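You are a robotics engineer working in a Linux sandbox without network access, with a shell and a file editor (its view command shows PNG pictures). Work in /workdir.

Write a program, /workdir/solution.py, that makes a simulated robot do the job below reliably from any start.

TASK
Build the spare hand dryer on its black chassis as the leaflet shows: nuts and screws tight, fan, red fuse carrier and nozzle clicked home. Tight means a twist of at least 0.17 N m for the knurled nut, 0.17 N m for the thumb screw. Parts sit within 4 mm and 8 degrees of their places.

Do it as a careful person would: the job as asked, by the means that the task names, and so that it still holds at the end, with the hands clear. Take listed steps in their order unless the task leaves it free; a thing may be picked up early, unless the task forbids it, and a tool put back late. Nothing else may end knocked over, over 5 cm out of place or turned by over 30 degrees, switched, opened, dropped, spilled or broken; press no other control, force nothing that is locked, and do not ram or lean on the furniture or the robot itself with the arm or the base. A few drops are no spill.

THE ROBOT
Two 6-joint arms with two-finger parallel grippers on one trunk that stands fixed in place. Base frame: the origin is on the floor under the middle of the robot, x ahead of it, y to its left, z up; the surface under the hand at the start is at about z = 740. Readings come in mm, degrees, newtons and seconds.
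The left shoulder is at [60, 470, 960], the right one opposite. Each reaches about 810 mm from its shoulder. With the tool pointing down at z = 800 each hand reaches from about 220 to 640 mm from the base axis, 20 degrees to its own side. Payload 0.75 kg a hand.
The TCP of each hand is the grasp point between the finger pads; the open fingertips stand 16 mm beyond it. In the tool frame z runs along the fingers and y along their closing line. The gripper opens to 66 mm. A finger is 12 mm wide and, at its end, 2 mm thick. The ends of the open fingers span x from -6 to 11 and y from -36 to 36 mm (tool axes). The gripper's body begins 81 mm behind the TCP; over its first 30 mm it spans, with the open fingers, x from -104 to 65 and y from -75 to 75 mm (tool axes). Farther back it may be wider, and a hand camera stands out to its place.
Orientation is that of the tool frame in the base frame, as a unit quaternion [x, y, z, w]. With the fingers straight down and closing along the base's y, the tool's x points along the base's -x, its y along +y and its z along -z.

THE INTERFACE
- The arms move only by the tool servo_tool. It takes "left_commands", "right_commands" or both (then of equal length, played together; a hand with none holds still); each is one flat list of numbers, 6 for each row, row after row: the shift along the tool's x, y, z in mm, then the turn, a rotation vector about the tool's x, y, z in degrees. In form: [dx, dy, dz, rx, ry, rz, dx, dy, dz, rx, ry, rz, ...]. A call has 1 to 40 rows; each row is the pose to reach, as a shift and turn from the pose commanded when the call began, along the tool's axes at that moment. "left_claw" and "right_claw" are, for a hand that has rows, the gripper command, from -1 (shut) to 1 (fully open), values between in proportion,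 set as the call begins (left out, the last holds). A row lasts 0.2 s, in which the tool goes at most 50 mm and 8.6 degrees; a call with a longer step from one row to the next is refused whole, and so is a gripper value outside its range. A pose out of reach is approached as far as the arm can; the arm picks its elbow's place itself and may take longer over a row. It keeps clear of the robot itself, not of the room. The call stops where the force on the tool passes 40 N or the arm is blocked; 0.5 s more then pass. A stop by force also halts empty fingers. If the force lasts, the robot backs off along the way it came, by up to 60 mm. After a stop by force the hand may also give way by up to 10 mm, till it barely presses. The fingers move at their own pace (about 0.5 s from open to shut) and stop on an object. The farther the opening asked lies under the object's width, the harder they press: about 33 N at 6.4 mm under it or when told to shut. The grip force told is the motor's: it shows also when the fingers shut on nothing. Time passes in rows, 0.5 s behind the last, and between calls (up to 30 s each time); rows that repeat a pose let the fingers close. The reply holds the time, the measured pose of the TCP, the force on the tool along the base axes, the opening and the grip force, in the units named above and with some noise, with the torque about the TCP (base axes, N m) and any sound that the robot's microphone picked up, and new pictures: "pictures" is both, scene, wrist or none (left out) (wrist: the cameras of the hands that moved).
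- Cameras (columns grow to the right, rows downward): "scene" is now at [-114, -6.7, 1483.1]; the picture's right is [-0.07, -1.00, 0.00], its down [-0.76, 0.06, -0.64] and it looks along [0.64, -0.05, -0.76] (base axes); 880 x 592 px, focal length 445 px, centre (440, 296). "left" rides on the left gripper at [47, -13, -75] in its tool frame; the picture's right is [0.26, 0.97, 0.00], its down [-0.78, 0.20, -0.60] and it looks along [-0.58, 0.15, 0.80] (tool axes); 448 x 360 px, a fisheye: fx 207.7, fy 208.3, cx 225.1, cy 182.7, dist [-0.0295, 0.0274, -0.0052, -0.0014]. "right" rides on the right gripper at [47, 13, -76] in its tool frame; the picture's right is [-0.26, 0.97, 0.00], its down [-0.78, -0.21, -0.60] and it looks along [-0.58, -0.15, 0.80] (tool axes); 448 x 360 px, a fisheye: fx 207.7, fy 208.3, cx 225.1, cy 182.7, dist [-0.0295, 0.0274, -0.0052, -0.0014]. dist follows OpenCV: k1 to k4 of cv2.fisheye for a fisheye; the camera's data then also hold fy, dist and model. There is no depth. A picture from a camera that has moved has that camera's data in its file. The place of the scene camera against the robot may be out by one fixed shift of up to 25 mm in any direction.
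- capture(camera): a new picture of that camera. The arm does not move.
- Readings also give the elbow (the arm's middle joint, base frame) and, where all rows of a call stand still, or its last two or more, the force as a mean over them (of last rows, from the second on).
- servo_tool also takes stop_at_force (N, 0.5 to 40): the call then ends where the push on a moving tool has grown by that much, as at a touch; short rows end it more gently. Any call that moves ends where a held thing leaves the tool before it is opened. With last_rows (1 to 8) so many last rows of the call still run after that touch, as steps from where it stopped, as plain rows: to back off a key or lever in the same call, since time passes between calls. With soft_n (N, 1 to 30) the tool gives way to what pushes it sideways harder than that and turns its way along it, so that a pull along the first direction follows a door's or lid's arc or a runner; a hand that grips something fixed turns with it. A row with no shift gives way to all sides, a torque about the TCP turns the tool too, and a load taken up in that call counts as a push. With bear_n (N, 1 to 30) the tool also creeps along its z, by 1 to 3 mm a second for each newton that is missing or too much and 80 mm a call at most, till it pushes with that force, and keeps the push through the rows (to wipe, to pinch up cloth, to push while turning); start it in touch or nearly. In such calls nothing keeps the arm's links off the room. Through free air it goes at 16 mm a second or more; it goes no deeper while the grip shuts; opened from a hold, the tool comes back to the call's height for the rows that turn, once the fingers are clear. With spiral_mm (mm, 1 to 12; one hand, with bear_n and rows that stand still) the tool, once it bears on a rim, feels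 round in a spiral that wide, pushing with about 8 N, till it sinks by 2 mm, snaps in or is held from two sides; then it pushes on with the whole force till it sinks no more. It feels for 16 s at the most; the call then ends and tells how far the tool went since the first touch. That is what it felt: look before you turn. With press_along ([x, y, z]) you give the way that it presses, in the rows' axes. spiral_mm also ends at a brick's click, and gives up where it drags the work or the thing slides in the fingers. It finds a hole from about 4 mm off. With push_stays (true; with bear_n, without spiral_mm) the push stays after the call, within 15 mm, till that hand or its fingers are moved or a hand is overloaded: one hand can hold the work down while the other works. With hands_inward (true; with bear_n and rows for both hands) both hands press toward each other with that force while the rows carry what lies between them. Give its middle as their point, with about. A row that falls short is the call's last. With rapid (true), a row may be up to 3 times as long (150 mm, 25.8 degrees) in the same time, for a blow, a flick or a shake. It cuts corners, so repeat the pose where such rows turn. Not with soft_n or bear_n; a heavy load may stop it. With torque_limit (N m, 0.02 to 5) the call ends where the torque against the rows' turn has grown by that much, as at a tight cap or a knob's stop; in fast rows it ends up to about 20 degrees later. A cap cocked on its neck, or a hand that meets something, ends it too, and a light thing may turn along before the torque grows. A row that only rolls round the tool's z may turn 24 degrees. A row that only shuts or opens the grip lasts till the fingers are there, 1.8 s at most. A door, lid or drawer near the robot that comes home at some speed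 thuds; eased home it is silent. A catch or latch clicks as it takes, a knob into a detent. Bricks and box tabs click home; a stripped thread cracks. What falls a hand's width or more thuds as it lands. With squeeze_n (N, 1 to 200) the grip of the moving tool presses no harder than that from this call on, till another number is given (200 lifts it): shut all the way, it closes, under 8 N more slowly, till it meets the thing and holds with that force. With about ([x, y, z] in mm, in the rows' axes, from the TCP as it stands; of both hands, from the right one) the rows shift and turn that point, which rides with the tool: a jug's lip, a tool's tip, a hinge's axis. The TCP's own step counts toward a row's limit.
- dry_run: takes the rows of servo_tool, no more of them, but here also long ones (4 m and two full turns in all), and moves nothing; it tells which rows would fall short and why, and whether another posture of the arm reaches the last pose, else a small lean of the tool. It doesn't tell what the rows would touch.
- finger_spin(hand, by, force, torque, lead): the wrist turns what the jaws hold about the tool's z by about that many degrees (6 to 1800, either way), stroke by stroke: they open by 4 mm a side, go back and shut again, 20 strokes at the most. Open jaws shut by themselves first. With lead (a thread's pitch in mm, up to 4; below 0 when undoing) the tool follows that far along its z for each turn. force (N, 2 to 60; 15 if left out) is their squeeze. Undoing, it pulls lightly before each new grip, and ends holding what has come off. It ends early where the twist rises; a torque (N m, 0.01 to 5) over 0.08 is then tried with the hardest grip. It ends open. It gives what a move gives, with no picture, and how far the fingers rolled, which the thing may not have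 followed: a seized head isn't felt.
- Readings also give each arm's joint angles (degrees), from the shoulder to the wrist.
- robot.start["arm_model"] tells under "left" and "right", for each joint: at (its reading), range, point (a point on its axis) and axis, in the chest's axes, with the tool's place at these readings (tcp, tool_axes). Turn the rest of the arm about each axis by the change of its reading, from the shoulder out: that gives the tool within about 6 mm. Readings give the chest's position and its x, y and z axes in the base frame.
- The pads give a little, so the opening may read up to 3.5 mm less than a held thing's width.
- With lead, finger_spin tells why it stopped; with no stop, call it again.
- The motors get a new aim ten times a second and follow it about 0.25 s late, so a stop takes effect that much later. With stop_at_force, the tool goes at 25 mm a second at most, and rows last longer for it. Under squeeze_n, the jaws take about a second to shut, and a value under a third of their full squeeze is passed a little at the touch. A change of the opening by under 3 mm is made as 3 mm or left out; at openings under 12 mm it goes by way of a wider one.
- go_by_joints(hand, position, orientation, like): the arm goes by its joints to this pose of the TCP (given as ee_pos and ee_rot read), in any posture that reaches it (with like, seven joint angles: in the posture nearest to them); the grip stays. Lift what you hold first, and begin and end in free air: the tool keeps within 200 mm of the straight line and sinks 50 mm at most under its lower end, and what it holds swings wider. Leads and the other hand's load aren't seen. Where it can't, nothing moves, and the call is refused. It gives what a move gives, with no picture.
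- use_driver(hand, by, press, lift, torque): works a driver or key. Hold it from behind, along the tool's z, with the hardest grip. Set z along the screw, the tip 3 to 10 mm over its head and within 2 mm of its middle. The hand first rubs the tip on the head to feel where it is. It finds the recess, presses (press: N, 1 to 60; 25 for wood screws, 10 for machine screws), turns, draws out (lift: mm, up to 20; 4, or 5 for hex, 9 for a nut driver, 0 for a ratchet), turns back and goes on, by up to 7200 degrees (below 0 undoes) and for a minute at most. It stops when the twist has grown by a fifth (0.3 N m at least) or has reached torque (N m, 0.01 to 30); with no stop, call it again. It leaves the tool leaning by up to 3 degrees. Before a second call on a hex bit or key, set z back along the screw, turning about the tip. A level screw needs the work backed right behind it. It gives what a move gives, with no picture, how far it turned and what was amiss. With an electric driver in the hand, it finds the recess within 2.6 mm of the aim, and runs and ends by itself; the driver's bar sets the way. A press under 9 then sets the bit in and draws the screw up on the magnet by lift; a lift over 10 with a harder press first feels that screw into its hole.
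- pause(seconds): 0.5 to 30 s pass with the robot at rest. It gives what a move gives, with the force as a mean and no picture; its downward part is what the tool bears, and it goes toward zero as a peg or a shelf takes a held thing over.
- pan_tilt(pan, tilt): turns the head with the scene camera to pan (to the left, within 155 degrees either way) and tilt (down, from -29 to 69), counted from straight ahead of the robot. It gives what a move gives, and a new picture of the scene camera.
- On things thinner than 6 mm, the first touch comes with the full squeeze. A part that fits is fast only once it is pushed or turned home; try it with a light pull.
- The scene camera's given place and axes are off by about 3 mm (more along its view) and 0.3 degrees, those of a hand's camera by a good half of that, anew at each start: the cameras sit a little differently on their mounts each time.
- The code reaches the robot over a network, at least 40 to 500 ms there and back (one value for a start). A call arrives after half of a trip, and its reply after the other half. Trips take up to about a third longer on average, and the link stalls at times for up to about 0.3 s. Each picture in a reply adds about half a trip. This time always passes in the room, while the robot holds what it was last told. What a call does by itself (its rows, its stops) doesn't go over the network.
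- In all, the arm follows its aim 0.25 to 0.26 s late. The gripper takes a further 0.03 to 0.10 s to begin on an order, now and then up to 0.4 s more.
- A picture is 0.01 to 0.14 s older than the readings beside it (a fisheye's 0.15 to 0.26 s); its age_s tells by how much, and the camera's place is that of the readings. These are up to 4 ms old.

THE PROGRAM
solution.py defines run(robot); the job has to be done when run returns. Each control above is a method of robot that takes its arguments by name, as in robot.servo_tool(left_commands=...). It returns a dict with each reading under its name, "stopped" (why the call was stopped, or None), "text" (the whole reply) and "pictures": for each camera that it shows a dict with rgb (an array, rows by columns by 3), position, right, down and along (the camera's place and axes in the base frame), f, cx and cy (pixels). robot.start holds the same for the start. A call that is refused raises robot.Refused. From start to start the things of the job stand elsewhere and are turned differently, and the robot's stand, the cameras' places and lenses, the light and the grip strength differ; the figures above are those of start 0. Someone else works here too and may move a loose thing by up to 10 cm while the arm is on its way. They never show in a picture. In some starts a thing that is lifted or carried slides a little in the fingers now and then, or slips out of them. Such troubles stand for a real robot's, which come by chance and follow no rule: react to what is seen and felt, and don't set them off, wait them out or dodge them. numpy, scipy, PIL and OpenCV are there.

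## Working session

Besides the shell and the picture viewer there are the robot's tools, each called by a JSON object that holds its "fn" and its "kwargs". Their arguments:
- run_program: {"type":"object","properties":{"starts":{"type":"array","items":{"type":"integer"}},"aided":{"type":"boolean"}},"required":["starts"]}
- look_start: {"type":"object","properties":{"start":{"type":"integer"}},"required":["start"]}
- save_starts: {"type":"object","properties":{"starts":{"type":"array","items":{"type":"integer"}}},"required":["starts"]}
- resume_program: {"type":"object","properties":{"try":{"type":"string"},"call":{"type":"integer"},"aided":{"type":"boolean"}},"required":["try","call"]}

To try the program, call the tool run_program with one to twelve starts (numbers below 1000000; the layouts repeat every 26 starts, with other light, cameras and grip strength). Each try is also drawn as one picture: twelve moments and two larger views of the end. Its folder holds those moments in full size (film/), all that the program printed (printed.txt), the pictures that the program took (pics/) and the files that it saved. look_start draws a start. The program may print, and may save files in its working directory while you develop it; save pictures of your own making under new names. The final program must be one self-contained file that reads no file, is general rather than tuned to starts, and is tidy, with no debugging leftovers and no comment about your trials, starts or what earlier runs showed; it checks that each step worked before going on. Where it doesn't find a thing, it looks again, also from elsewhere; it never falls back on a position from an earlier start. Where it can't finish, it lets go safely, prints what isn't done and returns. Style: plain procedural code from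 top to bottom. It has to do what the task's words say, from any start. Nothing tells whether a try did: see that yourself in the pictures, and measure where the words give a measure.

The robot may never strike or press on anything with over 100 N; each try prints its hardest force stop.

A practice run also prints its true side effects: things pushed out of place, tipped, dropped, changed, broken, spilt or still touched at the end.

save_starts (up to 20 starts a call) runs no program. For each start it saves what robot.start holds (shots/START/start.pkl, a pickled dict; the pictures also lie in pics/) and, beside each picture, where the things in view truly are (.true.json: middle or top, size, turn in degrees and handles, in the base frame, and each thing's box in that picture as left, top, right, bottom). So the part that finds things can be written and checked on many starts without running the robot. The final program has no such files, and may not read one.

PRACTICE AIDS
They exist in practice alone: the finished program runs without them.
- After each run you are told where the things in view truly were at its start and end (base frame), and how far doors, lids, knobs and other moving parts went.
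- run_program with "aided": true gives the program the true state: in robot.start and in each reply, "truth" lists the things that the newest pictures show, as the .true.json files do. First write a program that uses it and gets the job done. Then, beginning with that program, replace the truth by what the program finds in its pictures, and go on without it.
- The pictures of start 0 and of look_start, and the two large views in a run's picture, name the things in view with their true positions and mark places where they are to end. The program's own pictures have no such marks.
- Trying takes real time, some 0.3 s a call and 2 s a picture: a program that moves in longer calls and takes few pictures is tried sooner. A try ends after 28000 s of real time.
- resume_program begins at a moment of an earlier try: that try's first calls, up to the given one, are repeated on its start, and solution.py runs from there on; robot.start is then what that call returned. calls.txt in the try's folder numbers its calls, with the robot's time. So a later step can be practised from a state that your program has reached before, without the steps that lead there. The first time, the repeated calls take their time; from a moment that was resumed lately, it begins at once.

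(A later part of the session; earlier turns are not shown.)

```bash
cd /workdir; cat src/10_geometry.py src/50_arms.py src/55_kinds.py src/60_room.py
```

```text
"""Builds the spare hand dryer on its chassis.

All places are in the world frame: the middle of the chassis on top of the grey board, x away
from the robot, y to its left, z up. Lengths are in mm, angles in degrees, poses 4 x 4 matrices.
"""
import cv2
import numpy as np
from scipy.spatial import ConvexHull
from scipy.spatial.transform import Rotation

EYE = np.eye(4)
inv = np.linalg.inv
norm = np.linalg.norm


# ---------------------------------------------------------------- geometry

def turn(axis, degrees):
    """Rotation about 'x', 'y' or 'z'; an array of angles gives an array of poses."""
    i, j = {'x': (1, 2), 'y': (2, 0), 'z': (0, 1)}[axis]
    pose = np.zeros(np.shape(degrees) + (4, 4)) + EYE
    pose[..., i, i] = pose[..., j, j] = np.cos(np.radians(degrees))
    pose[..., j, i] = np.sin(np.radians(degrees))
    pose[..., i, j] = -pose[..., j, i]
    return pose


def shift(x=0.0, y=0.0, z=0.0):
    offset = np.stack(np.broadcast_arrays(x, y, z), -1)
    pose = np.zeros(offset.shape[:-1] + (4, 4)) + EYE
    pose[..., :3, 3] = offset
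    return pose


def twist(vector):
    """The pose made of a shift and a rotation vector."""
    pose = shift(*vector[:3])
    pose[:3, :3] = Rotation.from_rotvec(vector[3:], degrees=True).as_matrix()
    return pose


def untwist(pose):
    spin = Rotation.from_matrix(pose[..., :3, :3]).as_rotvec(degrees=True)
    return np.concatenate([pose[..., :3, 3], spin], -1)


def nudge(pose, vector):
    """The pose shifted along, and turned on its spot about, the world's axes."""
    return shift(*pose[:3, 3]) @ twist(vector) @ shift(*-pose[:3, 3]) @ pose


def gap(pose, goal):
    """The nudge that takes a pose to the goal."""
    return np.r_[goal[:3, 3] - pose[:3, 3], untwist(goal @ inv(pose))[3:]]


def apply(pose, points):
    return np.asarray(points) @ np.swapaxes(pose[..., :3, :3], -1, -2) + pose[..., None, :3, 3]


def products(*factors):
    """Every product of one pose from each factor."""
    poses = EYE[None]
    for factor in factors:
        poses = (poses[:, None] @ np.reshape(factor, (-1, 4, 4))).reshape(-1, 4, 4)
    return poses


def grid(*ranges):
    return np.stack(np.meshgrid(*ranges, indexing='ij'), -1).reshape(-1, len(ranges))


def unit(vectors):
    return vectors / (norm(vectors, axis=-1, keepdims=True) + 1e-9)


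def angle_between(a, b):
    return np.degrees(np.arccos(np.clip((unit(np.asarray(a, float)) * unit(np.asarray(b, float))).sum(-1), -1, 1)))


# ---------------------------------------------------------------- the arms

# Joints here: waist, shoulder and elbow (both positive downward), forearm roll, wrist bend, tool roll.
UPPER_ARM, FOREARM, HAND_LENGTH = 305.9, 300.0, 199.7
JOINT_ZERO = np.array([0, 78.77, 11.22, 0, 0, 0])
JOINT_LOW = np.array([-120, -150, 16, -160, 9, -170])
JOINT_HIGH = np.array([120, -10, 160, 160, 120, 170])
# About how far a joint rests beyond its command, and how far either way of that its friction can hold it.
SAG = np.array([0, 1.0, 0.8, 0, 0, 0])
SAG_RANGE = np.array([0.6, 1.4, 1.1, 0.6, 0.6, 0.8])
PLAY = np.array([0.3, 0.82, 0.2, 0.1, 0.1, 0.2])
# The robot's own body, from a shoulder: the front and the top of its platform, and the radius of the arm's base.
PLATFORM_FRONT, PLATFORM_TOP, BASE_RADIUS = 115, -125, 105
HAND_OUTLINE = np.vstack([surface_points(corners, 60)[::2] for corners in HAND_BODY + fingers(66, [FINGER_TIP])])
WIDEST = 66.0
PAD = np.array([4.0, 0.0, 12.0])

STATE = dict(robot=None, reading=None, origin=EYE, scene=None, clicked=False)
ARMS = {}
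PARTS = []


class Trouble(Exception):
    """A step did not go as it should."""


def call(control, **arguments):
    try:
        reply = getattr(STATE['robot'], control)(**arguments)
    except STATE['robot'].Refused as refusal:
        raise Trouble('the robot refused: %s' % refusal)
    if 'left_ee_pos' in reply:
        STATE['reading'] = reply
    if any(sound in str(reply.get('heard')) for sound in ('snap', 'click')):
        STATE['clicked'] = True
    return reply


def reading(arm, name):
    return np.array(STATE['reading'][arm['name'] + '_' + name], float)


def from_shoulder(q):
    q0, q1, q2, q3, q4, q5 = np.moveaxis(q, -1, 0)
    return (turn('z', q0) @ turn('y', q1) @ shift(UPPER_ARM) @ turn('y', q2) @ shift(FOREARM)
            @ turn('x', q3) @ turn('y', q4) @ turn('x', q5) @ shift(HAND_LENGTH) @ turn('y', 90))


def forward(arm, q):
    """The tool's pose in the base frame as the robot itself reckons it."""
    return shift(*arm['shoulder']) @ from_shoulder(q)


def shoulder_and_elbow(out, up):
    bend = np.arccos(np.clip((out ** 2 + up ** 2 - UPPER_ARM ** 2 - FOREARM ** 2) / (2 * UPPER_ARM * FOREARM), -1, 1))
    rise = np.arctan2(up, out) + np.arctan2(FOREARM * np.sin(bend), UPPER_ARM + FOREARM * np.cos(bend))
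    return np.degrees(-rise), np.degrees(bend)


def backward(arm, poses):
    x, y, z = np.moveaxis(poses[..., :3, 3] - HAND_LENGTH * poses[..., :3, 2] - arm['shoulder'], -1, 0)
    waist = np.degrees(np.arctan2(y, x))
    shoulder, elbow = shoulder_and_elbow(np.hypot(x, y), z)
    wrist = turn('y', -shoulder - elbow) @ turn('z', -waist) @ poses @ turn('y', -90)
    return np.stack([waist, shoulder, elbow, np.degrees(np.arctan2(wrist[..., 1, 0], -wrist[..., 2, 0])),
                     np.degrees(np.arccos(np.clip(wrist[..., 0, 0], -1, 1))),
                     np.degrees(np.arctan2(wrist[..., 0, 1], wrist[..., 0, 2]))], -1)


def jacobian(arm, q):
    """The tool's nudge for a degree of each joint."""
    pose = forward(arm, q)
    return np.array([gap(pose, moved) for moved in forward(arm, q + 0.01 * np.eye(6))]).T * 100


def joints(arm):
    """The measured joints, with the finer reading of the tool's place worked in."""
    q = (reading(arm, 'joint angles')[[0, 1, 3, 4, 5, 6]] - JOINT_ZERO) * arm['signs']
    return q + np.linalg.pinv(jacobian(arm, q)[:3]) @ (reading(arm, 'ee_pos') - forward(arm, q)[:3, 3])


def footing(arm, tuning):
    return shift(*-STATE['origin'][:3, 3]) @ shift(*arm['shoulder']) @ twist(tuning[6:12]) @ shift(*-arm['shoulder'])


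def tool_pose(arm, q=None, tuning=None):
    """Where the tool truly is in the world. The tuning holds the errors of the joints' zeros,
    of the arm's footing and of the camera's mount."""
    tuning = arm['tuning'] if tuning is None else tuning
    return footing(arm, tuning) @ forward(arm, (joints(arm) if q is None else q) + tuning[:6])


def solve(arm, poses):
    return backward(arm, inv(footing(arm, arm['tuning'])) @ poses) - arm['tuning'][:6]


def body_room(q):
    """By how much the hand clears the robot's own body."""
    x, y, z = np.moveaxis(apply(from_shoulder(q), HAND_OUTLINE), -1, 0)
    return np.minimum(np.maximum(x - PLATFORM_FRONT, z - PLATFORM_TOP), np.hypot(x, y) - BASE_RADIUS).min(-1)


def leeway(q):
    """About how many degrees the joints are from the end of a range or from the robot's body; negative out of reach."""
    return np.minimum(np.minimum(q - JOINT_LOW, JOINT_HIGH - q).min(-1), body_room(q) / 3 - 5)


def make_arm(name, start):
    side = 1 if name == 'left' else -1
    arm = dict(name=name, side=side, signs=np.array([-side, 1, 1, -side, 1, -side]), held=None, sightings=[], exact=False,
               shoulder=np.array(start['chest position']).round() + (60, 470 * side, 0), tuning=np.zeros(18),
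               sag=SAG)
    arm['mount'] = inv(forward(arm, joints(arm))) @ camera_pose(start['pictures'][name])
    arm['command'] = joints(arm) - arm['sag']
    return arm


def send(arm, commands, opening=None, **options):
    """Plays joint commands, one a row, and keeps track of the last command."""
    if opening is not None:
        options[arm['name'] + '_claw'] = float(np.clip(2 * opening / WIDEST - 1, -1, 1))
    for first in range(0, len(commands), 40):
        batch = np.array(commands[first:first + 40])
        rows = untwist(inv(forward(arm, arm['command'])) @ forward(arm, batch))
        reply = call('servo_tool', **{arm['name'] + '_commands': rows.ravel().tolist()}, **options)
        if reply['stopped'] or any('out of reach' in key for key in reply):
            arm.update(command=joints(arm) - arm['sag'], exact=False)
            raise Trouble('the %s arm was %s' % (arm['name'], reply['stopped'] or 'short of its goal'))
        arm['command'] = batch[-1]
    return reply


def stay(arm, rows=1, opening=None, **options):
    return send(arm, [arm['command']] * rows, opening, **options)


def paced(arm, path, pace):
    """Cuts a joint path into rows of at most pace mm or degrees, with a soft start and end."""
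    steps = np.linspace(0, len(path) - 1, 8 * len(path))
    path = np.column_stack([np.interp(steps, np.arange(len(path)), column) for column in np.transpose(path)])
    poses = forward(arm, path)
    moves = untwist(inv(poses[:-1]) @ poses[1:])
    efforts = [norm(moves[:, :3], axis=1) / pace, norm(moves[:, 3:], axis=1) / min(pace, 7.5), abs(np.diff(path, axis=0)).max(1) / 12]
    effort = np.r_[0, np.cumsum(np.max(efforts, 0) + 1e-9)]
    count = int(effort[-1] + 3)
    speeds = np.minimum(np.minimum(np.arange(1, count + 1) / 2, np.arange(count, 0, -1) / 3), 1)
    marks = np.cumsum(speeds) / speeds.sum() * effort[-1]
    return np.column_stack([np.interp(marks, effort, column) for column in path.T])


def glide(arm, legs, free=True, wait=0, **options):
    """Takes the joints along paths, each at its pace, after waiting so many rows. Each joint sags and sticks,
    so its command leads it by its play; in free air the sag is learnt anew from where the joint comes to rest."""
    start = joints(arm)
    lead = np.clip(arm['command'] + arm['sag'] - start, -PLAY, PLAY)
    commands, last = [arm['command']] * (1 + wait), start
    for path, pace in legs:
        if len(legs) > 1 and abs(path - last).max() < 0.05:
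            continue
        for q in paced(arm, np.vstack([last, path]), pace):
            lead = np.clip(lead + (q - last) * 20, -PLAY, PLAY)
            commands += in_rows(arm, commands[-1], q + lead - arm['sag'])
            last = q
        commands.append(commands[-1])
    send(arm, commands[1:] or commands, **options)
    if free:
        end = joints(arm)
        driven = (abs(lead) > 0.99 * PLAY) & (abs(end - start) > 0.06)
        trust = np.clip(abs(end - start).max() / 8, 0.5, 1)
        sag = arm['sag'] + driven * trust * (end + lead - arm['command'] - arm['sag'])
        arm['sag'] = np.clip(sag, SAG - SAG_RANGE, SAG + SAG_RANGE)


def in_rows(arm, command, following):
    """A step from one command to the next, in as many rows as it takes."""
    step = untwist(inv(forward(arm, command)) @ forward(arm, following))
    return list(np.linspace(command, following, int(max(norm(step[:3]) / 48, norm(step[3:]) / 8.4)) + 2)[1:])


def straight(arm, goal):
    """The joint path that takes the tool to the goal along a line."""
    start = tool_pose(arm)
    whole = gap(start, goal)
    count = int(norm(whole[:3]) / 8 + norm(whole[3:]) / 4) + 1
    return solve(arm, np.array([nudge(start, whole * (k + 1) / count) for k in range(count)]))


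def move(arm, goal, pace=25.0, **options):
    path = straight(arm, goal)
    if leeway(path).min() < -4.5:
        raise Trouble('the arm does not reach')
    glide(arm, [(path, pace)], **options)


def settle(arm, goal, within):
    """Brings the pads to where they are in the goal pose."""
    for _ in range(4):
        if norm(gap(tool_pose(arm) @ shift(*PAD), goal @ shift(*PAD)) * (1, 1, 0.7, 0.6, 0.6, 0.6)) < within:
            break
        move(arm, goal)


# ---------------------------------------------------------------- the kinds of parts

ROUND, HALVES = turn('z', np.arange(0, 360, 15)), turn('z', [0, 180])
UPRIGHT, FLAT, ON_END, UPSIDE_DOWN = EYE, turn('x', 90), turn('y', 90), turn('x', 180)
ACROSS = {'y': EYE, 'x': turn('z', 90), 'z': turn('x', 90), 'any': ROUND[:12]}


def distinct(poses, alike):
    """The poses without those that look like an earlier one."""
    kept = [poses[0]]
    for pose in poses:
        if abs((np.array(kept)[:, None] @ alike - pose)[..., :3, :3]).max((2, 3)).min() > 0.08:
            kept.append(pose)
    return np.array(kept)


def make_kind(name, form, alike, rests, clue, holds, count=1):
    """alike: the moves that leave the part looking the same. rests: the ways it can lie.
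    clue: a colour that gives it away, at what height, and the radius of that patch.
    holds, the best first: where the pads take it, across which of its axes, and its width there."""
    low, high = form['corners'].min(0), form['corners'].max(0)
    radius = norm(form['corners'] - (low + high) / 2, axis=1).max()
    lies = products(turn('z', np.arange(0, 360, 15 if radius < 60 else 7.5)), rests)
    swaps = products(shift(*(low + high) / 2), turn('y', [0, 90, 180, 270]), HALVES, shift(*-(low + high) / 2))
    swaps = [swap for swap in swaps if norm(apply(swap, form['corners']).min(0) - low) < 4
             and abs(np.array(rests)[:, 2, 2] - swap[2, 2]).min() < 0.1]
    grips, widths, flaws = [], [], []
    for rank, (point, axis, width) in enumerate(holds):
        tools = products(shift(*point), ACROSS[axis], turn('y', np.arange(0, 360, 5)), HALVES, shift(*-PAD))
        hand = hand_points(width + 5)
        clear = np.array([max(depth_in(hull, apply(tool, hand)).max() for hull in form['hulls']) < -1.5 for tool in tools])
        grips += list(tools[clear])
        widths += [width] * clear.sum()
        flaws += [4 * rank] * clear.sum()
    return dict(name=name, form=form, alike=alike, round=len(alike) >= len(ROUND), middle=(low + high) / 2,
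                radius=radius, lies=distinct(lies, alike), swaps=distinct(swaps, alike)[1:], clue=clue,
                points=np.vstack([surface_points(corners, 3 + radius / 8) for corners in form['solids']]),
                grips=np.array(grips), widths=np.array(widths), flaws=np.array(flaws, float), count=count)


def either_way_up(height):
    return products(ROUND, [EYE, shift(z=height) @ UPSIDE_DOWN])


BOX_RESTS = [UPRIGHT, FLAT, ON_END, UPSIDE_DOWN]
KINDS = {kind['name']: kind for kind in [
    make_kind('chassis', CHASSIS, EYE[None], [UPRIGHT], ('black', DECK, 60), []),
    make_kind('cover', COVER, EYE[None], [UPRIGHT], ('white', 92, 60), [((-36, 0, 98.5), 'x', 45)]),
    make_kind('fuse carrier', FUSE, HALVES, BOX_RESTS, ('red', 10, 8),
              [((0, 0, 21), 'y', 14), ((0, 0, 19), 'x', 28), ((0, 0, 14), 'z', 28)]),
    make_kind('capacitor', CAPACITOR, ROUND, [UPRIGHT, ON_END, UPSIDE_DOWN], ('purple', 15, 8),
              [((0, 0, 40), 'y', 24), ((0, 0, 26), 'y', 24)]),
    make_kind('air filter', FILTER, HALVES, BOX_RESTS, ('blue', 30, 12),
              [((0, 0, 42), 'y', 16), ((0, 0, 28), 'x', 58), ((0, 0, 28), 'z', 56), ((0, 0, 44), 'x', 58)]),
    make_kind('sensor board', SENSOR, HALVES, [UPRIGHT, turn('x', 94)], ('green', 20, 12),
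              [((0, 0, 43), 'y', 9), ((0, 0, 22), 'x', 56), ((0, 0, 44), 'x', 56)]),
    make_kind('fan wheel', FAN, ROUND, [UPRIGHT, ON_END, UPSIDE_DOWN], ('orange', 12, 20), [((0, 0, 6), 'y', 56), ((0, 0, 10), 'y', 56)]),
    make_kind('screw holder', HOLDER, HALVES, [UPRIGHT], ('wood', 14, 13), []),
    make_kind('heater cassette', HEATER, HALVES, BOX_RESTS, ('tan', 30, 14),
              [((0, 0, 42), 'y', 20), ((0, 0, 28), 'z', 56)]),
    make_kind('motor', MOTOR, EYE[None], [UPRIGHT], ('brass', 33, 4), [((0, 0, 18), 'any', 44)]),
    make_kind('knurled nut', NUT, either_way_up(14), [UPRIGHT, ON_END], ('brass', 8, 9),
              [((0, 0, 7.5), 'y', 23), ((0, 0, 7), 'z', 14)], count=2),
    make_kind('nozzle', NOZZLE, HALVES, [UPRIGHT], ('busy', 25, 20), [((0, 0, 13), 'any', 54)]),
    make_kind('thumb screw', SCREW, ROUND, [UPRIGHT, ON_END, UPSIDE_DOWN], ('dark', 13, 9), [((0, 0, 16.5), 'y', 24)], count=2),
    make_kind('motor mount', MOUNT, either_way_up(12), [UPRIGHT, ON_END], ('dark', 5, 8),
              [((0, 0, 6.5), 'y', 20), ((0, 0, 6), 'z', 12)], count=2)]}

# ---------------------------------------------------------------- keeping clear of things

MAP_CORNER = np.array([-450, -800])
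MAP_SIZE = np.array([850, 1600])
TABLE = -9.0


def named(name):
    return [part for part in PARTS if part['kind']['name'] == name]


def things(skip=None):
    """The shape and the pose of all that stands on the board."""
    return [(part['kind']['form'], part['pose']) for part in PARTS if part is not skip and part['pose'] is not None]


def blockers(skip=None):
    return [hull for form, pose in things(skip) for hull in placed_hulls(form, pose)]


def relief(margin, skip=None):
    """The height of everything over the table, a mm a cell; all but the board is widened by a margin."""
    heights = np.full(MAP_SIZE[::-1], TABLE, np.float32)
    bodies = [apply(pose, corners) for form, pose in things(skip) + [(BOARD, EYE), (BACKDROP, EYE)]
              for corners in form['solids']]
    for corners in sorted(bodies, key=lambda corners: corners[:, 2].max()):
        top = float(corners[:, 2].max())
        outline = cv2.convexHull((corners[:, :2] - MAP_CORNER).round().astype(np.int32))
        cv2.fillConvexPoly(heights, outline, top)
        cv2.polylines(heights, [outline], True, top, max(1, int(2 * margin) * (top > 1)))
    return heights


def hazards(margin, skip=None, floor=TABLE):
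    """The relief, filled up to a floor, or to the height of the tallest part that lies nobody knows where."""
    lost = [2 * min(part['kind']['radius'], 62) for part in PARTS if part['pose'] is None and part is not skip]
    return np.maximum(relief(margin, skip), np.float32(max(lost + [floor])))


def height_at(heights, points):
    cells = np.clip(points[..., :2] + (0.5 - MAP_CORNER).astype(np.float32), 0, MAP_SIZE - 1).astype(np.int32)
    return heights[cells[..., 1], cells[..., 0]]


def headroom(heights, poses, points):
    """For each pose, by how much the nearest of the points stays above the relief."""
    rooms = []
    for batch in np.array_split(poses.astype(np.float32), len(poses) // 300 + 1):
        placed = apply(batch, points.astype(np.float32))
        rooms.append((placed[..., 2] - height_at(heights, placed)).min(1, initial=1e3))
    return np.concatenate(rooms)


def load_points(arm):
    """Points over the hand and over what it holds."""
    points = hand_points(reading(arm, 'opening'))
    if arm['held'] is None:
        return points
    return np.vstack([points, apply(arm['hold'], arm['held']['kind']['points'])])


def raised(arm, q, height):
    """The joints with the tool so much higher; where it cannot stay as it is, with the wrist higher and drawn in."""
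    higher = backward(arm, shift(z=height) @ forward(arm, q))
    if leeway(higher) > min(leeway(q), 0) - 1 and abs(higher - q)[3:].max() < 60:
        return higher
    bends = np.radians([q[1], q[1] + q[2]])
    out, up = np.cos(bends) @ (UPPER_ARM, FOREARM), height - np.sin(bends) @ (UPPER_ARM, FOREARM)
    return np.r_[q[0], shoulder_and_elbow(min(out, np.sqrt(594 ** 2 - up ** 2)), up), q[3:]]


def column(arm, q, heights, points):
    """The joint path straight up from q till the points are clear of the relief."""
    pose = tool_pose(arm, q)
    rise = max(0, 18 - headroom(heights, pose[None], points)[0])
    path = solve(arm, shift(z=np.linspace(0, rise, int(rise / 8) + 2)) @ pose)
    ends = (abs(np.diff(path, axis=0)).max(1) > 25) | (leeway(path[1:]) < min(leeway(q) - 0.5, -3))
    path = path[:np.r_[ends, True].argmax() + 1]
    missing = rise + pose[2, 3] - tool_pose(arm, path[-1])[2, 3]
    return path if missing < 5 else np.vstack([path, raised(arm, path[-1], missing)])


def travel(arm, goal, **options):
    """Goes to the goal joints: straight up out of what is near, over the lowest arch that clears
    everything, the more the farther from its ends, and straight down."""
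    heights, points = hazards(12, arm['held'], 25), load_points(arm)
    up, down = column(arm, joints(arm), heights, points), column(arm, goal, heights, points)[::-1]
    best = np.inf, None
    for rise, drop in sorted(grid(*[[0, 30, 70, 120, 190, 270]] * 2), key=sum):
        corners = [up[-1], raised(arm, up[-1], rise), raised(arm, down[0], drop), down[0]]
        path = np.vstack([np.linspace(a, b, int(abs(a - b).max() / 1.5) + 2) for a, b in zip(corners, corners[1:])])
        poses = tool_pose(arm, path)
        rooms = np.minimum(headroom(heights, poses, points), body_room(path))
        covered = np.r_[0, np.cumsum(norm(np.diff(poses[:, :3, 3], axis=0), axis=1))]
        wanted = np.minimum(np.minimum(rooms[0] + covered / 6, rooms[-1] + (covered[-1] - covered) / 6), 36) - 4
        lack = np.square(np.maximum(wanted - rooms, 0)).sum()
        if lack < best[0] - 20:
            best = lack, path
        if lack < 20:
            break
    glide(arm, [(up, 15), (best[1], 40 if arm['held'] is None else 30)], **options)
    if abs(down[0] - down[-1]).max() > 0.2:
        glide(arm, [(down, 12)])


def parking_joints(arm):
    return np.array([8 * arm['side'], -97, 100, 0, 87, 0])


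def park(arm):
    """Takes the arm aside. There it is given a known command, if a stop has left that in doubt."""
    if abs(joints(arm) - parking_joints(arm)).max() > 5:
        travel(arm, parking_joints(arm))
    if not arm['exact']:
        pose = forward(arm, parking_joints(arm))
        call('go_by_joints', hand=arm['name'], position=pose[:3, 3].tolist(),
             orientation=Rotation.from_matrix(pose[:3, :3]).as_quat().tolist())
        arm.update(command=parking_joints(arm), sag=SAG, exact=True)


def use(arm):
    """Parks the other arm, to give this one (or the scene camera) the whole table."""
    for other in ARMS.values():
        if other is not arm:
            park(other)
```

```bash
cd /workdir; cat src/70_looking.py src/75_finding.py
```

```text
# ---------------------------------------------------------------- taking pictures, and tuning the arms by them

# Standard deviations: of the tuning before any picture, and of what it leaves open in each picture.
TUNING_SPREAD = np.r_[[2.5] * 6, 25, 25, 10, 0.2, 0.2, 0.5, [0.4] * 3, [0.2] * 3]
JITTER = np.array([0.5, 0.5, 0.5, 0.12, 0.12, 0.12])


def hand_camera(arm, q, tuning):
    return tool_pose(arm, q, tuning) @ arm['mount'] @ twist(tuning[12:])


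def camera_slopes(arm, q, tuning):
    """The hand camera's nudge for a unit of each tuning value."""
    pose = hand_camera(arm, q, tuning)
    return np.array([gap(pose, hand_camera(arm, q, tuning + step)) for step in 0.01 * np.eye(18)]).T * 100


def lever(point):
    """Turns a nudge about the point into the same motion about the world's origin."""
    return np.block([[np.eye(3), np.radians(np.cross(np.eye(3), point))], [np.zeros((3, 3)), np.eye(3)]])


def retune(arm):
    """Finds the tuning that best explains where the chassis was seen from."""
    for _ in range(3):
        normal, pull = np.diag(TUNING_SPREAD ** -2.0), -arm['tuning'] / TUNING_SPREAD ** 2
        for q, seen, weight in arm['sightings']:
            slopes, miss = camera_slopes(arm, q, arm['tuning']), gap(hand_camera(arm, q, arm['tuning']), seen)
            normal, pull = normal + slopes.T @ weight @ slopes, pull + slopes.T @ weight @ miss
        arm['tuning'] = arm['tuning'] + np.linalg.solve(normal, pull)
    arm['doubt'] = inv(normal)


def snap(arm):
    """A view from a hand's camera, placed by the arm's joints."""
    picture = stay(arm, 2, pictures='wrist')['pictures'][arm['name']]
    q = joints(arm)
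    view = make_view(picture, hand_camera(arm, q, arm['tuning']))
    view.update(hand=arm['name'], q=q, tool=tool_pose(arm, q))
    if arm['held'] is not None:
        arm['held']['pose'] = view['tool'] @ arm['hold']
    blank_out(view, dict(solids=fingers(reading(arm, 'opening'))), view['tool'])
    balance(view, blockers())
    return view


def spread_seen(view, pose, looseness=2.0):
    """The covariance of the nudge by which a thing at this pose may seem off in a hand's view."""
    arm = ARMS[view['hand']]
    slopes, carry = camera_slopes(arm, view['q'], arm['tuning']), lever(view['pose'][:3, 3] - pose[:3, 3])
    return carry @ (slopes @ arm['doubt'] @ slopes.T + np.diag((looseness * JITTER) ** 2)) @ carry.T


def learn_from(arm, view):
    """Mends the arm's tuning by where the view shows the chassis, if it shows enough of it."""
    spread, guess = spread_seen(view, EYE, 1), EYE
    reach = min(3 * np.sqrt(spread.diagonal()[:2].max()), 60)
    if reach > 8:
        turns = products(shift(z=np.array([-15, 0, 15])), turn('z', [-6, -3, 0, 3, 6]))
        guess = slide(CHASSIS, turns, [view], reach, max(2, reach / 15))[0]
    radii = (8, 6, 5, 4, 3, 3, 2, 2) if reach > 8 else (5, 4, 3, 2, 2)
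    seen, information, matched, length = fit(CHASSIS, guess, [view], spread, radii, EYE)
    if matched > max(150, 0.35 * length):
        camera = inv(seen) @ view['pose']
        carry = lever(camera[:3, 3])
        covariance = inv(carry.T @ information @ carry + 1e-6 * np.eye(6)) + np.diag(JITTER ** 2)
        arm['sightings'].append((view['q'], camera, inv(covariance)))
        retune(arm)


def viewpoints(arm, target, distances, lift=12, room=25):
    """Joints from which the camera sees the target, lift degrees above the picture's middle,
    and the directions from the target to the camera."""
    around = np.arange(0, 360, 24)
    eyes = products(shift(*target), turn('z', around), turn('y', [8, 22, 36, 50]), turn('z', around),
                    shift(z=np.array(distances)), turn('x', 180))
    poses = eyes @ inv(arm['mount'] @ turn('x', lift))
    q = solve(arm, poses)
    good = np.nonzero((leeway(q) > 3) & (poses[:, 2, 2] < -0.4))[0]
    good = good[headroom(hazards(room), poses[good], hand_points(WIDEST)[::2]) > room]
    return q[good], eyes[good, :3, 3]


def look(target, distance, others=(), steep=0.6, lift=12, skip=None):
    """A view of the target by the hand that has one most easily, from above and from another
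    side than the other views."""
    best, hulls = None, blockers(skip)
    for arm in ARMS.values():
        q, eyes = viewpoints(arm, target, distance * np.array([1, 1.25, 1.6, 2.3]), lift, 18)
        costs = (steep * angle_between(eyes - target, (0, 0, 1)) + 60 * norm(eyes - target, axis=1) / distance
                 + 0.06 * abs(q - joints(arm)).sum(1))
        for side in [(0, 0, 3), (9, 9, 3), (-9, -9, 3), (9, -9, 3), (-9, 9, 3)]:
            costs += 20 * hidden(eyes, target + side, hulls)
        for view in others:
            costs += 1.5 * np.maximum(45 - angle_between(eyes - target, view['pose'][:3, 3] - target), 0)
        if len(q) and (best is None or costs.min() < best[0]):
            best = costs.min(), arm, q[costs.argmin()]
    if best is None:
        raise Trouble('no hand can see the place')
    _, arm, q = best
    use(arm)
    travel(arm, q)
    return snap(arm)


def find_mount(arm):
    """Mends the camera's place on the hand by the look of the open fingertips."""
    picture = stay(arm, pictures='wrist')['pictures'][arm['name']]
    view, opening = make_view(picture, arm['mount']), reading(arm, 'opening')
    view['clear'][:] = 0
    for tip in project(view, np.array([(5, opening / 2, 12), (5, -opening / 2, 12)])):
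        cv2.circle(view['clear'], tuple(tip.astype(int)), 42, 1, -1)
    form = shape(*[solid(corners, 'black', 2) for corners in fingers(opening, [FINGER_TIP])])
    guess = slide(form, [EYE], [view], 6, 1)[0]
    pose, _, matched, length = fit(form, guess, [view], [2, 2, 2, 0.05, 0.05, 0.05], (5, 4, 3, 2, 2, 2), EYE)
    if matched > 0.5 * length:
        arm['mount'] = inv(pose) @ arm['mount']
    return matched > 0.5 * length


def calibrate(arm):
    """Looks at the chassis from postures as unlike as can be, till the arm's errors are known."""
    use(arm)
    retune(arm)
    for _ in range(4):
        if find_mount(arm):
            break
        travel(arm, joints(arm) + (-6 * arm['side'], 0, 0, 0, 0, 25))
    options, eyes = viewpoints(arm, (-10, 0, DECK), [250, 310], lift=28, room=20)
    if len(options) < 12:
        raise Trouble('the chassis is out of the %s hand\'s sight' % arm['name'])
    novelty = 100 - angle_between(eyes, (0, 0, 1)) - 0.2 * abs(options[:, 3:] - joints(arm)[3:]).sum(1)
    for count in range(12):
        q = options[novelty.argmax()]
        distance = norm((options - q) * (2, 1.5, 1, 0.7, 1, 0.35), axis=1)
        novelty = np.minimum(novelty, distance) if count else distance
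        travel(arm, q)
        learn_from(arm, snap(arm))
        if len(arm['sightings']) >= 7:
            return
    raise Trouble('the %s hand\'s camera does not make out the chassis' % arm['name'])


def scene_view():
    use(None)
    picture = call('capture', camera='scene')['pictures']['scene']
    view = make_view(picture, inv(STATE['origin']) @ camera_pose(picture))
    balance(view, blockers())
    return view


def find_chassis():
    """Sets the world's origin where the scene camera sees the chassis."""
    for pan, tilt in [(-4, 48), (12, 52), (-20, 44)]:
        call('pan_tilt', pan=pan, tilt=tilt)
        view = scene_view()
        view['white'] = np.percentile(view['rgb'], 90, axis=(0, 1))
        guesses = [shift(x, y) for x, y in grid([-120, 0, 120], [-240, -120, 0, 120, 240])]
        for guess in slide(CHASSIS, guesses, [view], 60, 4)[:3]:
            pose, _, matched, length = fit(CHASSIS, guess, [view], [20, 20, 5, 0.3, 0.3, 1])
            if matched > 0.4 * length:
                STATE['origin'] = STATE['origin'] @ shift(*pose[:3, 3])
                return
    raise Trouble('the chassis is not to be seen')


def wake(robot):
    STATE.update(robot=robot, reading=robot.start, origin=shift(520, 0, 749))
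    PARTS[:] = [dict(kind=kind, pose=None, home=False, flaws=kind['flaws'].copy())
                for kind in KINDS.values() for _ in range(kind['count'])]
    named('chassis')[0].update(pose=EYE, home=True)
    for name in ('left', 'right'):
        ARMS[name] = make_arm(name, robot.start)
    for arm in ARMS.values():
        glide(arm, [(parking_joints(arm)[None], 40)])


# ---------------------------------------------------------------- finding the parts

SEARCH_X, SEARCH_Y = np.arange(-236, 181, 3), np.arange(-400, 456, 3)
SURE = 0.45
RIVALS = {'motor mount': 'thumb screw', 'thumb screw': 'motor mount'}


def middle_of(kind, pose):
    return apply(pose, kind['middle'])[0]


def misfit(kind, pose, goal):
    """How far, and by how many degrees, a part is from a goal, or from any pose that looks the same."""
    between = (inv(goal @ kind['alike']) @ pose)[:, :3, :3]
    if kind['round']:
        angle = np.arccos(min(between[:, 2, 2].max(), 1))
    else:
        angle = np.arccos(np.clip((np.trace(between, axis1=1, axis2=2).max() - 1) / 2, -1, 1))
    return norm(middle_of(kind, pose) - middle_of(kind, goal)), np.degrees(angle)


def without_known(views):
    """The views with the known things blanked out, but for the holder, in which screws may stand."""
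    views = [dict(view, clear=view['clear'].copy(), hues={}) for view in views]
    for view in views:
        for form, pose in things():
            if form is not HOLDER:
                blank_out(view, form, pose, 2)
    return views


def focus(views, spot, radius, skip=None):
    """The views that show a spot, each with the things that may hide some of what lies there."""
    cloud = spot + grid(*[np.linspace(-radius, radius, 5)] * 3)
    cloud[:, 2] = np.maximum(cloud[:, 2], 1)
    hulls, shown = blockers(skip), []
    for view in views:
        eye = view['pose'][:3, 3]
        view = dict(view, blockers=[hull for hull in hulls if hidden(cloud, eye, [hull]).any()])
        share = (sample(view['clear'], project(view, cloud)) * ~hidden(cloud, eye, view['blockers'])).mean()
        if share > 0.15:
            shown.append((share * view['focal'][0] / norm(eye - spot), view))
    return [view for _, view in sorted(shown, key=lambda entry: -entry[0])]


def clues(kind, views):
    """The spots where most views show the kind's telling colour and no known thing lies, the likeliest first."""
    colour, height, radius = kind['clue']
    points = grid(SEARCH_X, SEARCH_Y, [height]).reshape(len(SEARCH_X), len(SEARCH_Y), 3)
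    total, weights = np.zeros(points.shape[:2]), np.full(points.shape[:2], 0.3)
    for view in views:
        pixels, eye = project(view, points), view['pose'][:3, 3]
        weight = (view['focal'][0] / norm(points - eye, axis=2)) ** 2
        total += weight * sample(likeness(view, colour), pixels) / COLOURS.get(colour, [1])[0]
        weights += weight * sample(view['clear'], pixels)
    likely = cv2.GaussianBlur((total - 0.3) / weights, (0, 0), radius / 5)
    ground = height_at(relief(1), points)
    free = (ground < 1) | (abs(ground - 14) < 1.2) & (kind['form'] is SCREW)
    peaks = np.nonzero(free & (likely >= cv2.dilate(likely * free - ~free, np.ones((7, 7)))))
    return points[peaks][np.argsort(-likely[peaks])]


def resting_poses(kind, spot, heights):
    """The ways a part may lie at a spot: flat, or leaning where the ground falls away. Also how much the ground varies."""
    ring = grid(*[np.linspace(-1, 1, 9)] * 2, [0]) * (min(kind['radius'], 32) + 3)
    ground = np.minimum(height_at(heights, spot + ring), DECK + 2)
    lies = kind['lies']
    if np.ptp(ground) > 3 and kind['radius'] < 60:
        downhill = np.degrees(np.arctan2(*(-(ground - ground.mean()) @ ring)[1::-1]))
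        lies = products(turn('z', downhill), turn('y', [0, 17, 34]), turn('z', -downhill), lies)
    poses = shift(*spot[:2]) @ lies @ shift(*-kind['middle'])
    lowest = apply(poses, kind['form']['corners'])[..., 2].min(1)
    rises = -headroom(np.minimum(heights, DECK + 2), poses, kind['points'])
    level = abs(lies[:, 2, :3]).max(1) > 0.99
    sunk = [(shift(z=floor - lowest) @ poses)[level & (rises + lowest > floor + 3)] for floor in (TABLE, 0) if floor >= ground.min()]
    poses = np.vstack([shift(z=rises) @ poses] + sunk)
    return poses, np.ptp(ground)


def tidy(kind, pose):
    """A round part's pose spun so that its y axis is level."""
    if kind['round']:
        return pose @ turn('z', np.degrees(np.arctan2(pose[2, 1], pose[2, 0])))
    return pose


def examine(kind, spot, views, reach, skip=None):
    """The pose in which a part of this kind best suits the views around a spot, how well it does,
    and by how much better than when turned some other way."""
    views, form = focus(views, spot, reach + kind['radius'], skip)[:5], kind['form']
    if not views:
        return -1, 0, None
    heights = relief(0, skip)
    hulls = [hull for other, pose in things(skip) if other is not HOLDER for hull in placed_hulls(other, pose)]
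    poses, uneven = resting_poses(kind, spot, heights)
    spread = [5, 5, 4, 10, 10, 10] if uneven > 3 else [5, 5, 1, 1, 1, 10]

    def tried(seed):
        pose, _, matched, length = fit(form, seed, views, spread, (7, 5, 4, 3, 2, 2))
        afloat = np.clip(headroom(heights, pose[None], kind['points'])[0] / 3 - 1, 0, 1)
        buried = np.mean(np.max([depth_in(hull, apply(pose, kind['points'])) for hull in hulls], 0) > 3)
        return suits(form, pose, views)[0][0] + matched - (0.4 + afloat) * length - 4 * buried * (length + 60), length, pose

    found = [tried(seed) for seed in slide(form, poses, views, reach, reach / 6)[:5 if kind['radius'] > 20 else 10]]
    best = max(found, key=lambda entry: entry[0])[2]
    found += [tried(best @ swap) for swap in kind['swaps']]
    score, length, pose = max(found, key=lambda entry: entry[0])
    others = [entry[0] for entry in found if misfit(kind, entry[2], pose)[1] > 20]
    return score / (length + 60), (score - max(others, default=0)) / min(length + 60, 600), tidy(kind, pose)


def work():
    """The part by which the work is seen: the chassis, till the cover hides it."""
    return [part for part in named('chassis') + named('cover') if part['home']][-1]


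def overview():
    """Views of the whole table: the scene camera's, and the hands' from above."""
    views = [scene_view()]
    base, base_pose = work()['kind']['form'], work()['pose']
    seen, _, matched, length = fit(base, base_pose, views, [4, 4, 4, 0.2, 0.2, 0.2])
    if matched > 0.4 * length:
        views[0]['pose'] = base_pose @ inv(seen) @ views[0]['pose']
    for x, y in [(60, -170), (60, -330), (-140, -330), (-140, -170), (-160, -30),
                 (-150, 110), (-140, 240), (-130, 380), (50, 380), (60, 260), (60, 140)]:
        views.append(look(np.array([x, y, 10.0]), 230, steep=1.5, lift=15))
    return views


def guesses(kind, views, searched=()):
    """Poses where the views may show a part of this kind, the likeliest first."""
    views, found = without_known(views), []
    spots = [spot for spot in clues(kind, views) if all(norm(spot[:2] - other[:2]) > 12 for other in searched)]
    for spot in spots[:8]:
        if all(norm(spot[:2] - middle_of(kind, pose)[:2]) > 12 for _, pose in found):
            quality, _, pose = examine(kind, spot, views, max(6 + kind['radius'] / 3, kind['radius'] - 70))
            if quality > 0.1:
                found.append((quality, pose))
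            if quality > SURE + 0.2:
                break
    return [pose for _, pose in sorted(found, key=lambda entry: -entry[0])]


def inspect(part, spot):
    """Looks closely at a spot from several sides, till it is clear how the part lies there, or that it does not."""
    kind, views = part['kind'], []
    while len(views) < 5:
        views.append(look(spot, 110 + 1.3 * kind['radius'], views, 0.15, 12 + kind['radius'] / 8, part))
        if len(views) > 1:
            quality, margin, pose = examine(kind, spot, views, 9 + kind['radius'] / 6, part)
            print('  inspect', kind['name'], spot.round(), len(views), round(quality, 2), round(margin, 2))
            if quality > SURE and margin > 0.12 or quality < 0.15 and len(views) > 2:
                break
    if quality < SURE - 0.1:
        return False
    if kind['name'] in RIVALS and examine(KINDS[RIVALS[kind['name']]], spot, views, 9, part)[0] > quality:
        return False
    part['pose'] = pose
    return True


def find(part, views):
    """Finds a part wherever the views hint at it; failing that, in new views."""
    part['pose'], searched = None, []
    for _ in range(3):
        for pose in guesses(part['kind'], views or overview(), searched)[:4]:
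            part['pose'] = pose
            searched.append(middle_of(part['kind'], pose))
            if inspect(part, searched[-1]):
                return
            part['pose'] = None
        views = None
    raise Trouble('the %s is not to be found' % part['kind']['name'])


def take_stock():
    """Places every part roughly, so that the hands can go low, and then makes sure of each."""
    views, loose = overview(), [part for part in PARTS if not part['home']]
    STATE['scene'] = views[0]['tone']
    for part in loose:
        part['pose'] = next(iter(guesses(part['kind'], views)), None)
    for part in sorted(loose, key=lambda part: 0 if part['pose'] is None else -part['pose'][1, 3]):
        if part['pose'] is None or not inspect(part, middle_of(part['kind'], part['pose'])):
            part['pose'] = None
    for part in loose:
        if part['pose'] is None:
            find(part, views)


def watch(doubtful=None):
    """Finds anew the part in doubt, and every loose one whose place has changed in the scene camera's picture."""
    view, spots = scene_view(), []
    change = norm(cv2.GaussianBlur(view['tone'] - STATE['scene'], (0, 0), 1), axis=2) / view['white'].mean()
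    STATE['scene'] = view['tone']
    for part in PARTS:
        if part['pose'] is None:
            spots.append((part, None))
        elif not part['home']:
            pixels = project(view, apply(part['pose'], part['kind']['points']))
            if part is doubtful or (sample(change, pixels) > 0.15).mean() > 0.2:
                print('  watch', part['kind']['name'], round((sample(change, pixels) > 0.15).mean(), 2))
                spots.append((part, middle_of(part['kind'], part['pose'])))
                part['pose'] = None
    for part, spot in spots:
        if spot is not None:
            inspect(part, spot)
    for part, _ in spots:
        if part['pose'] is None:
            find(part, [view])
```

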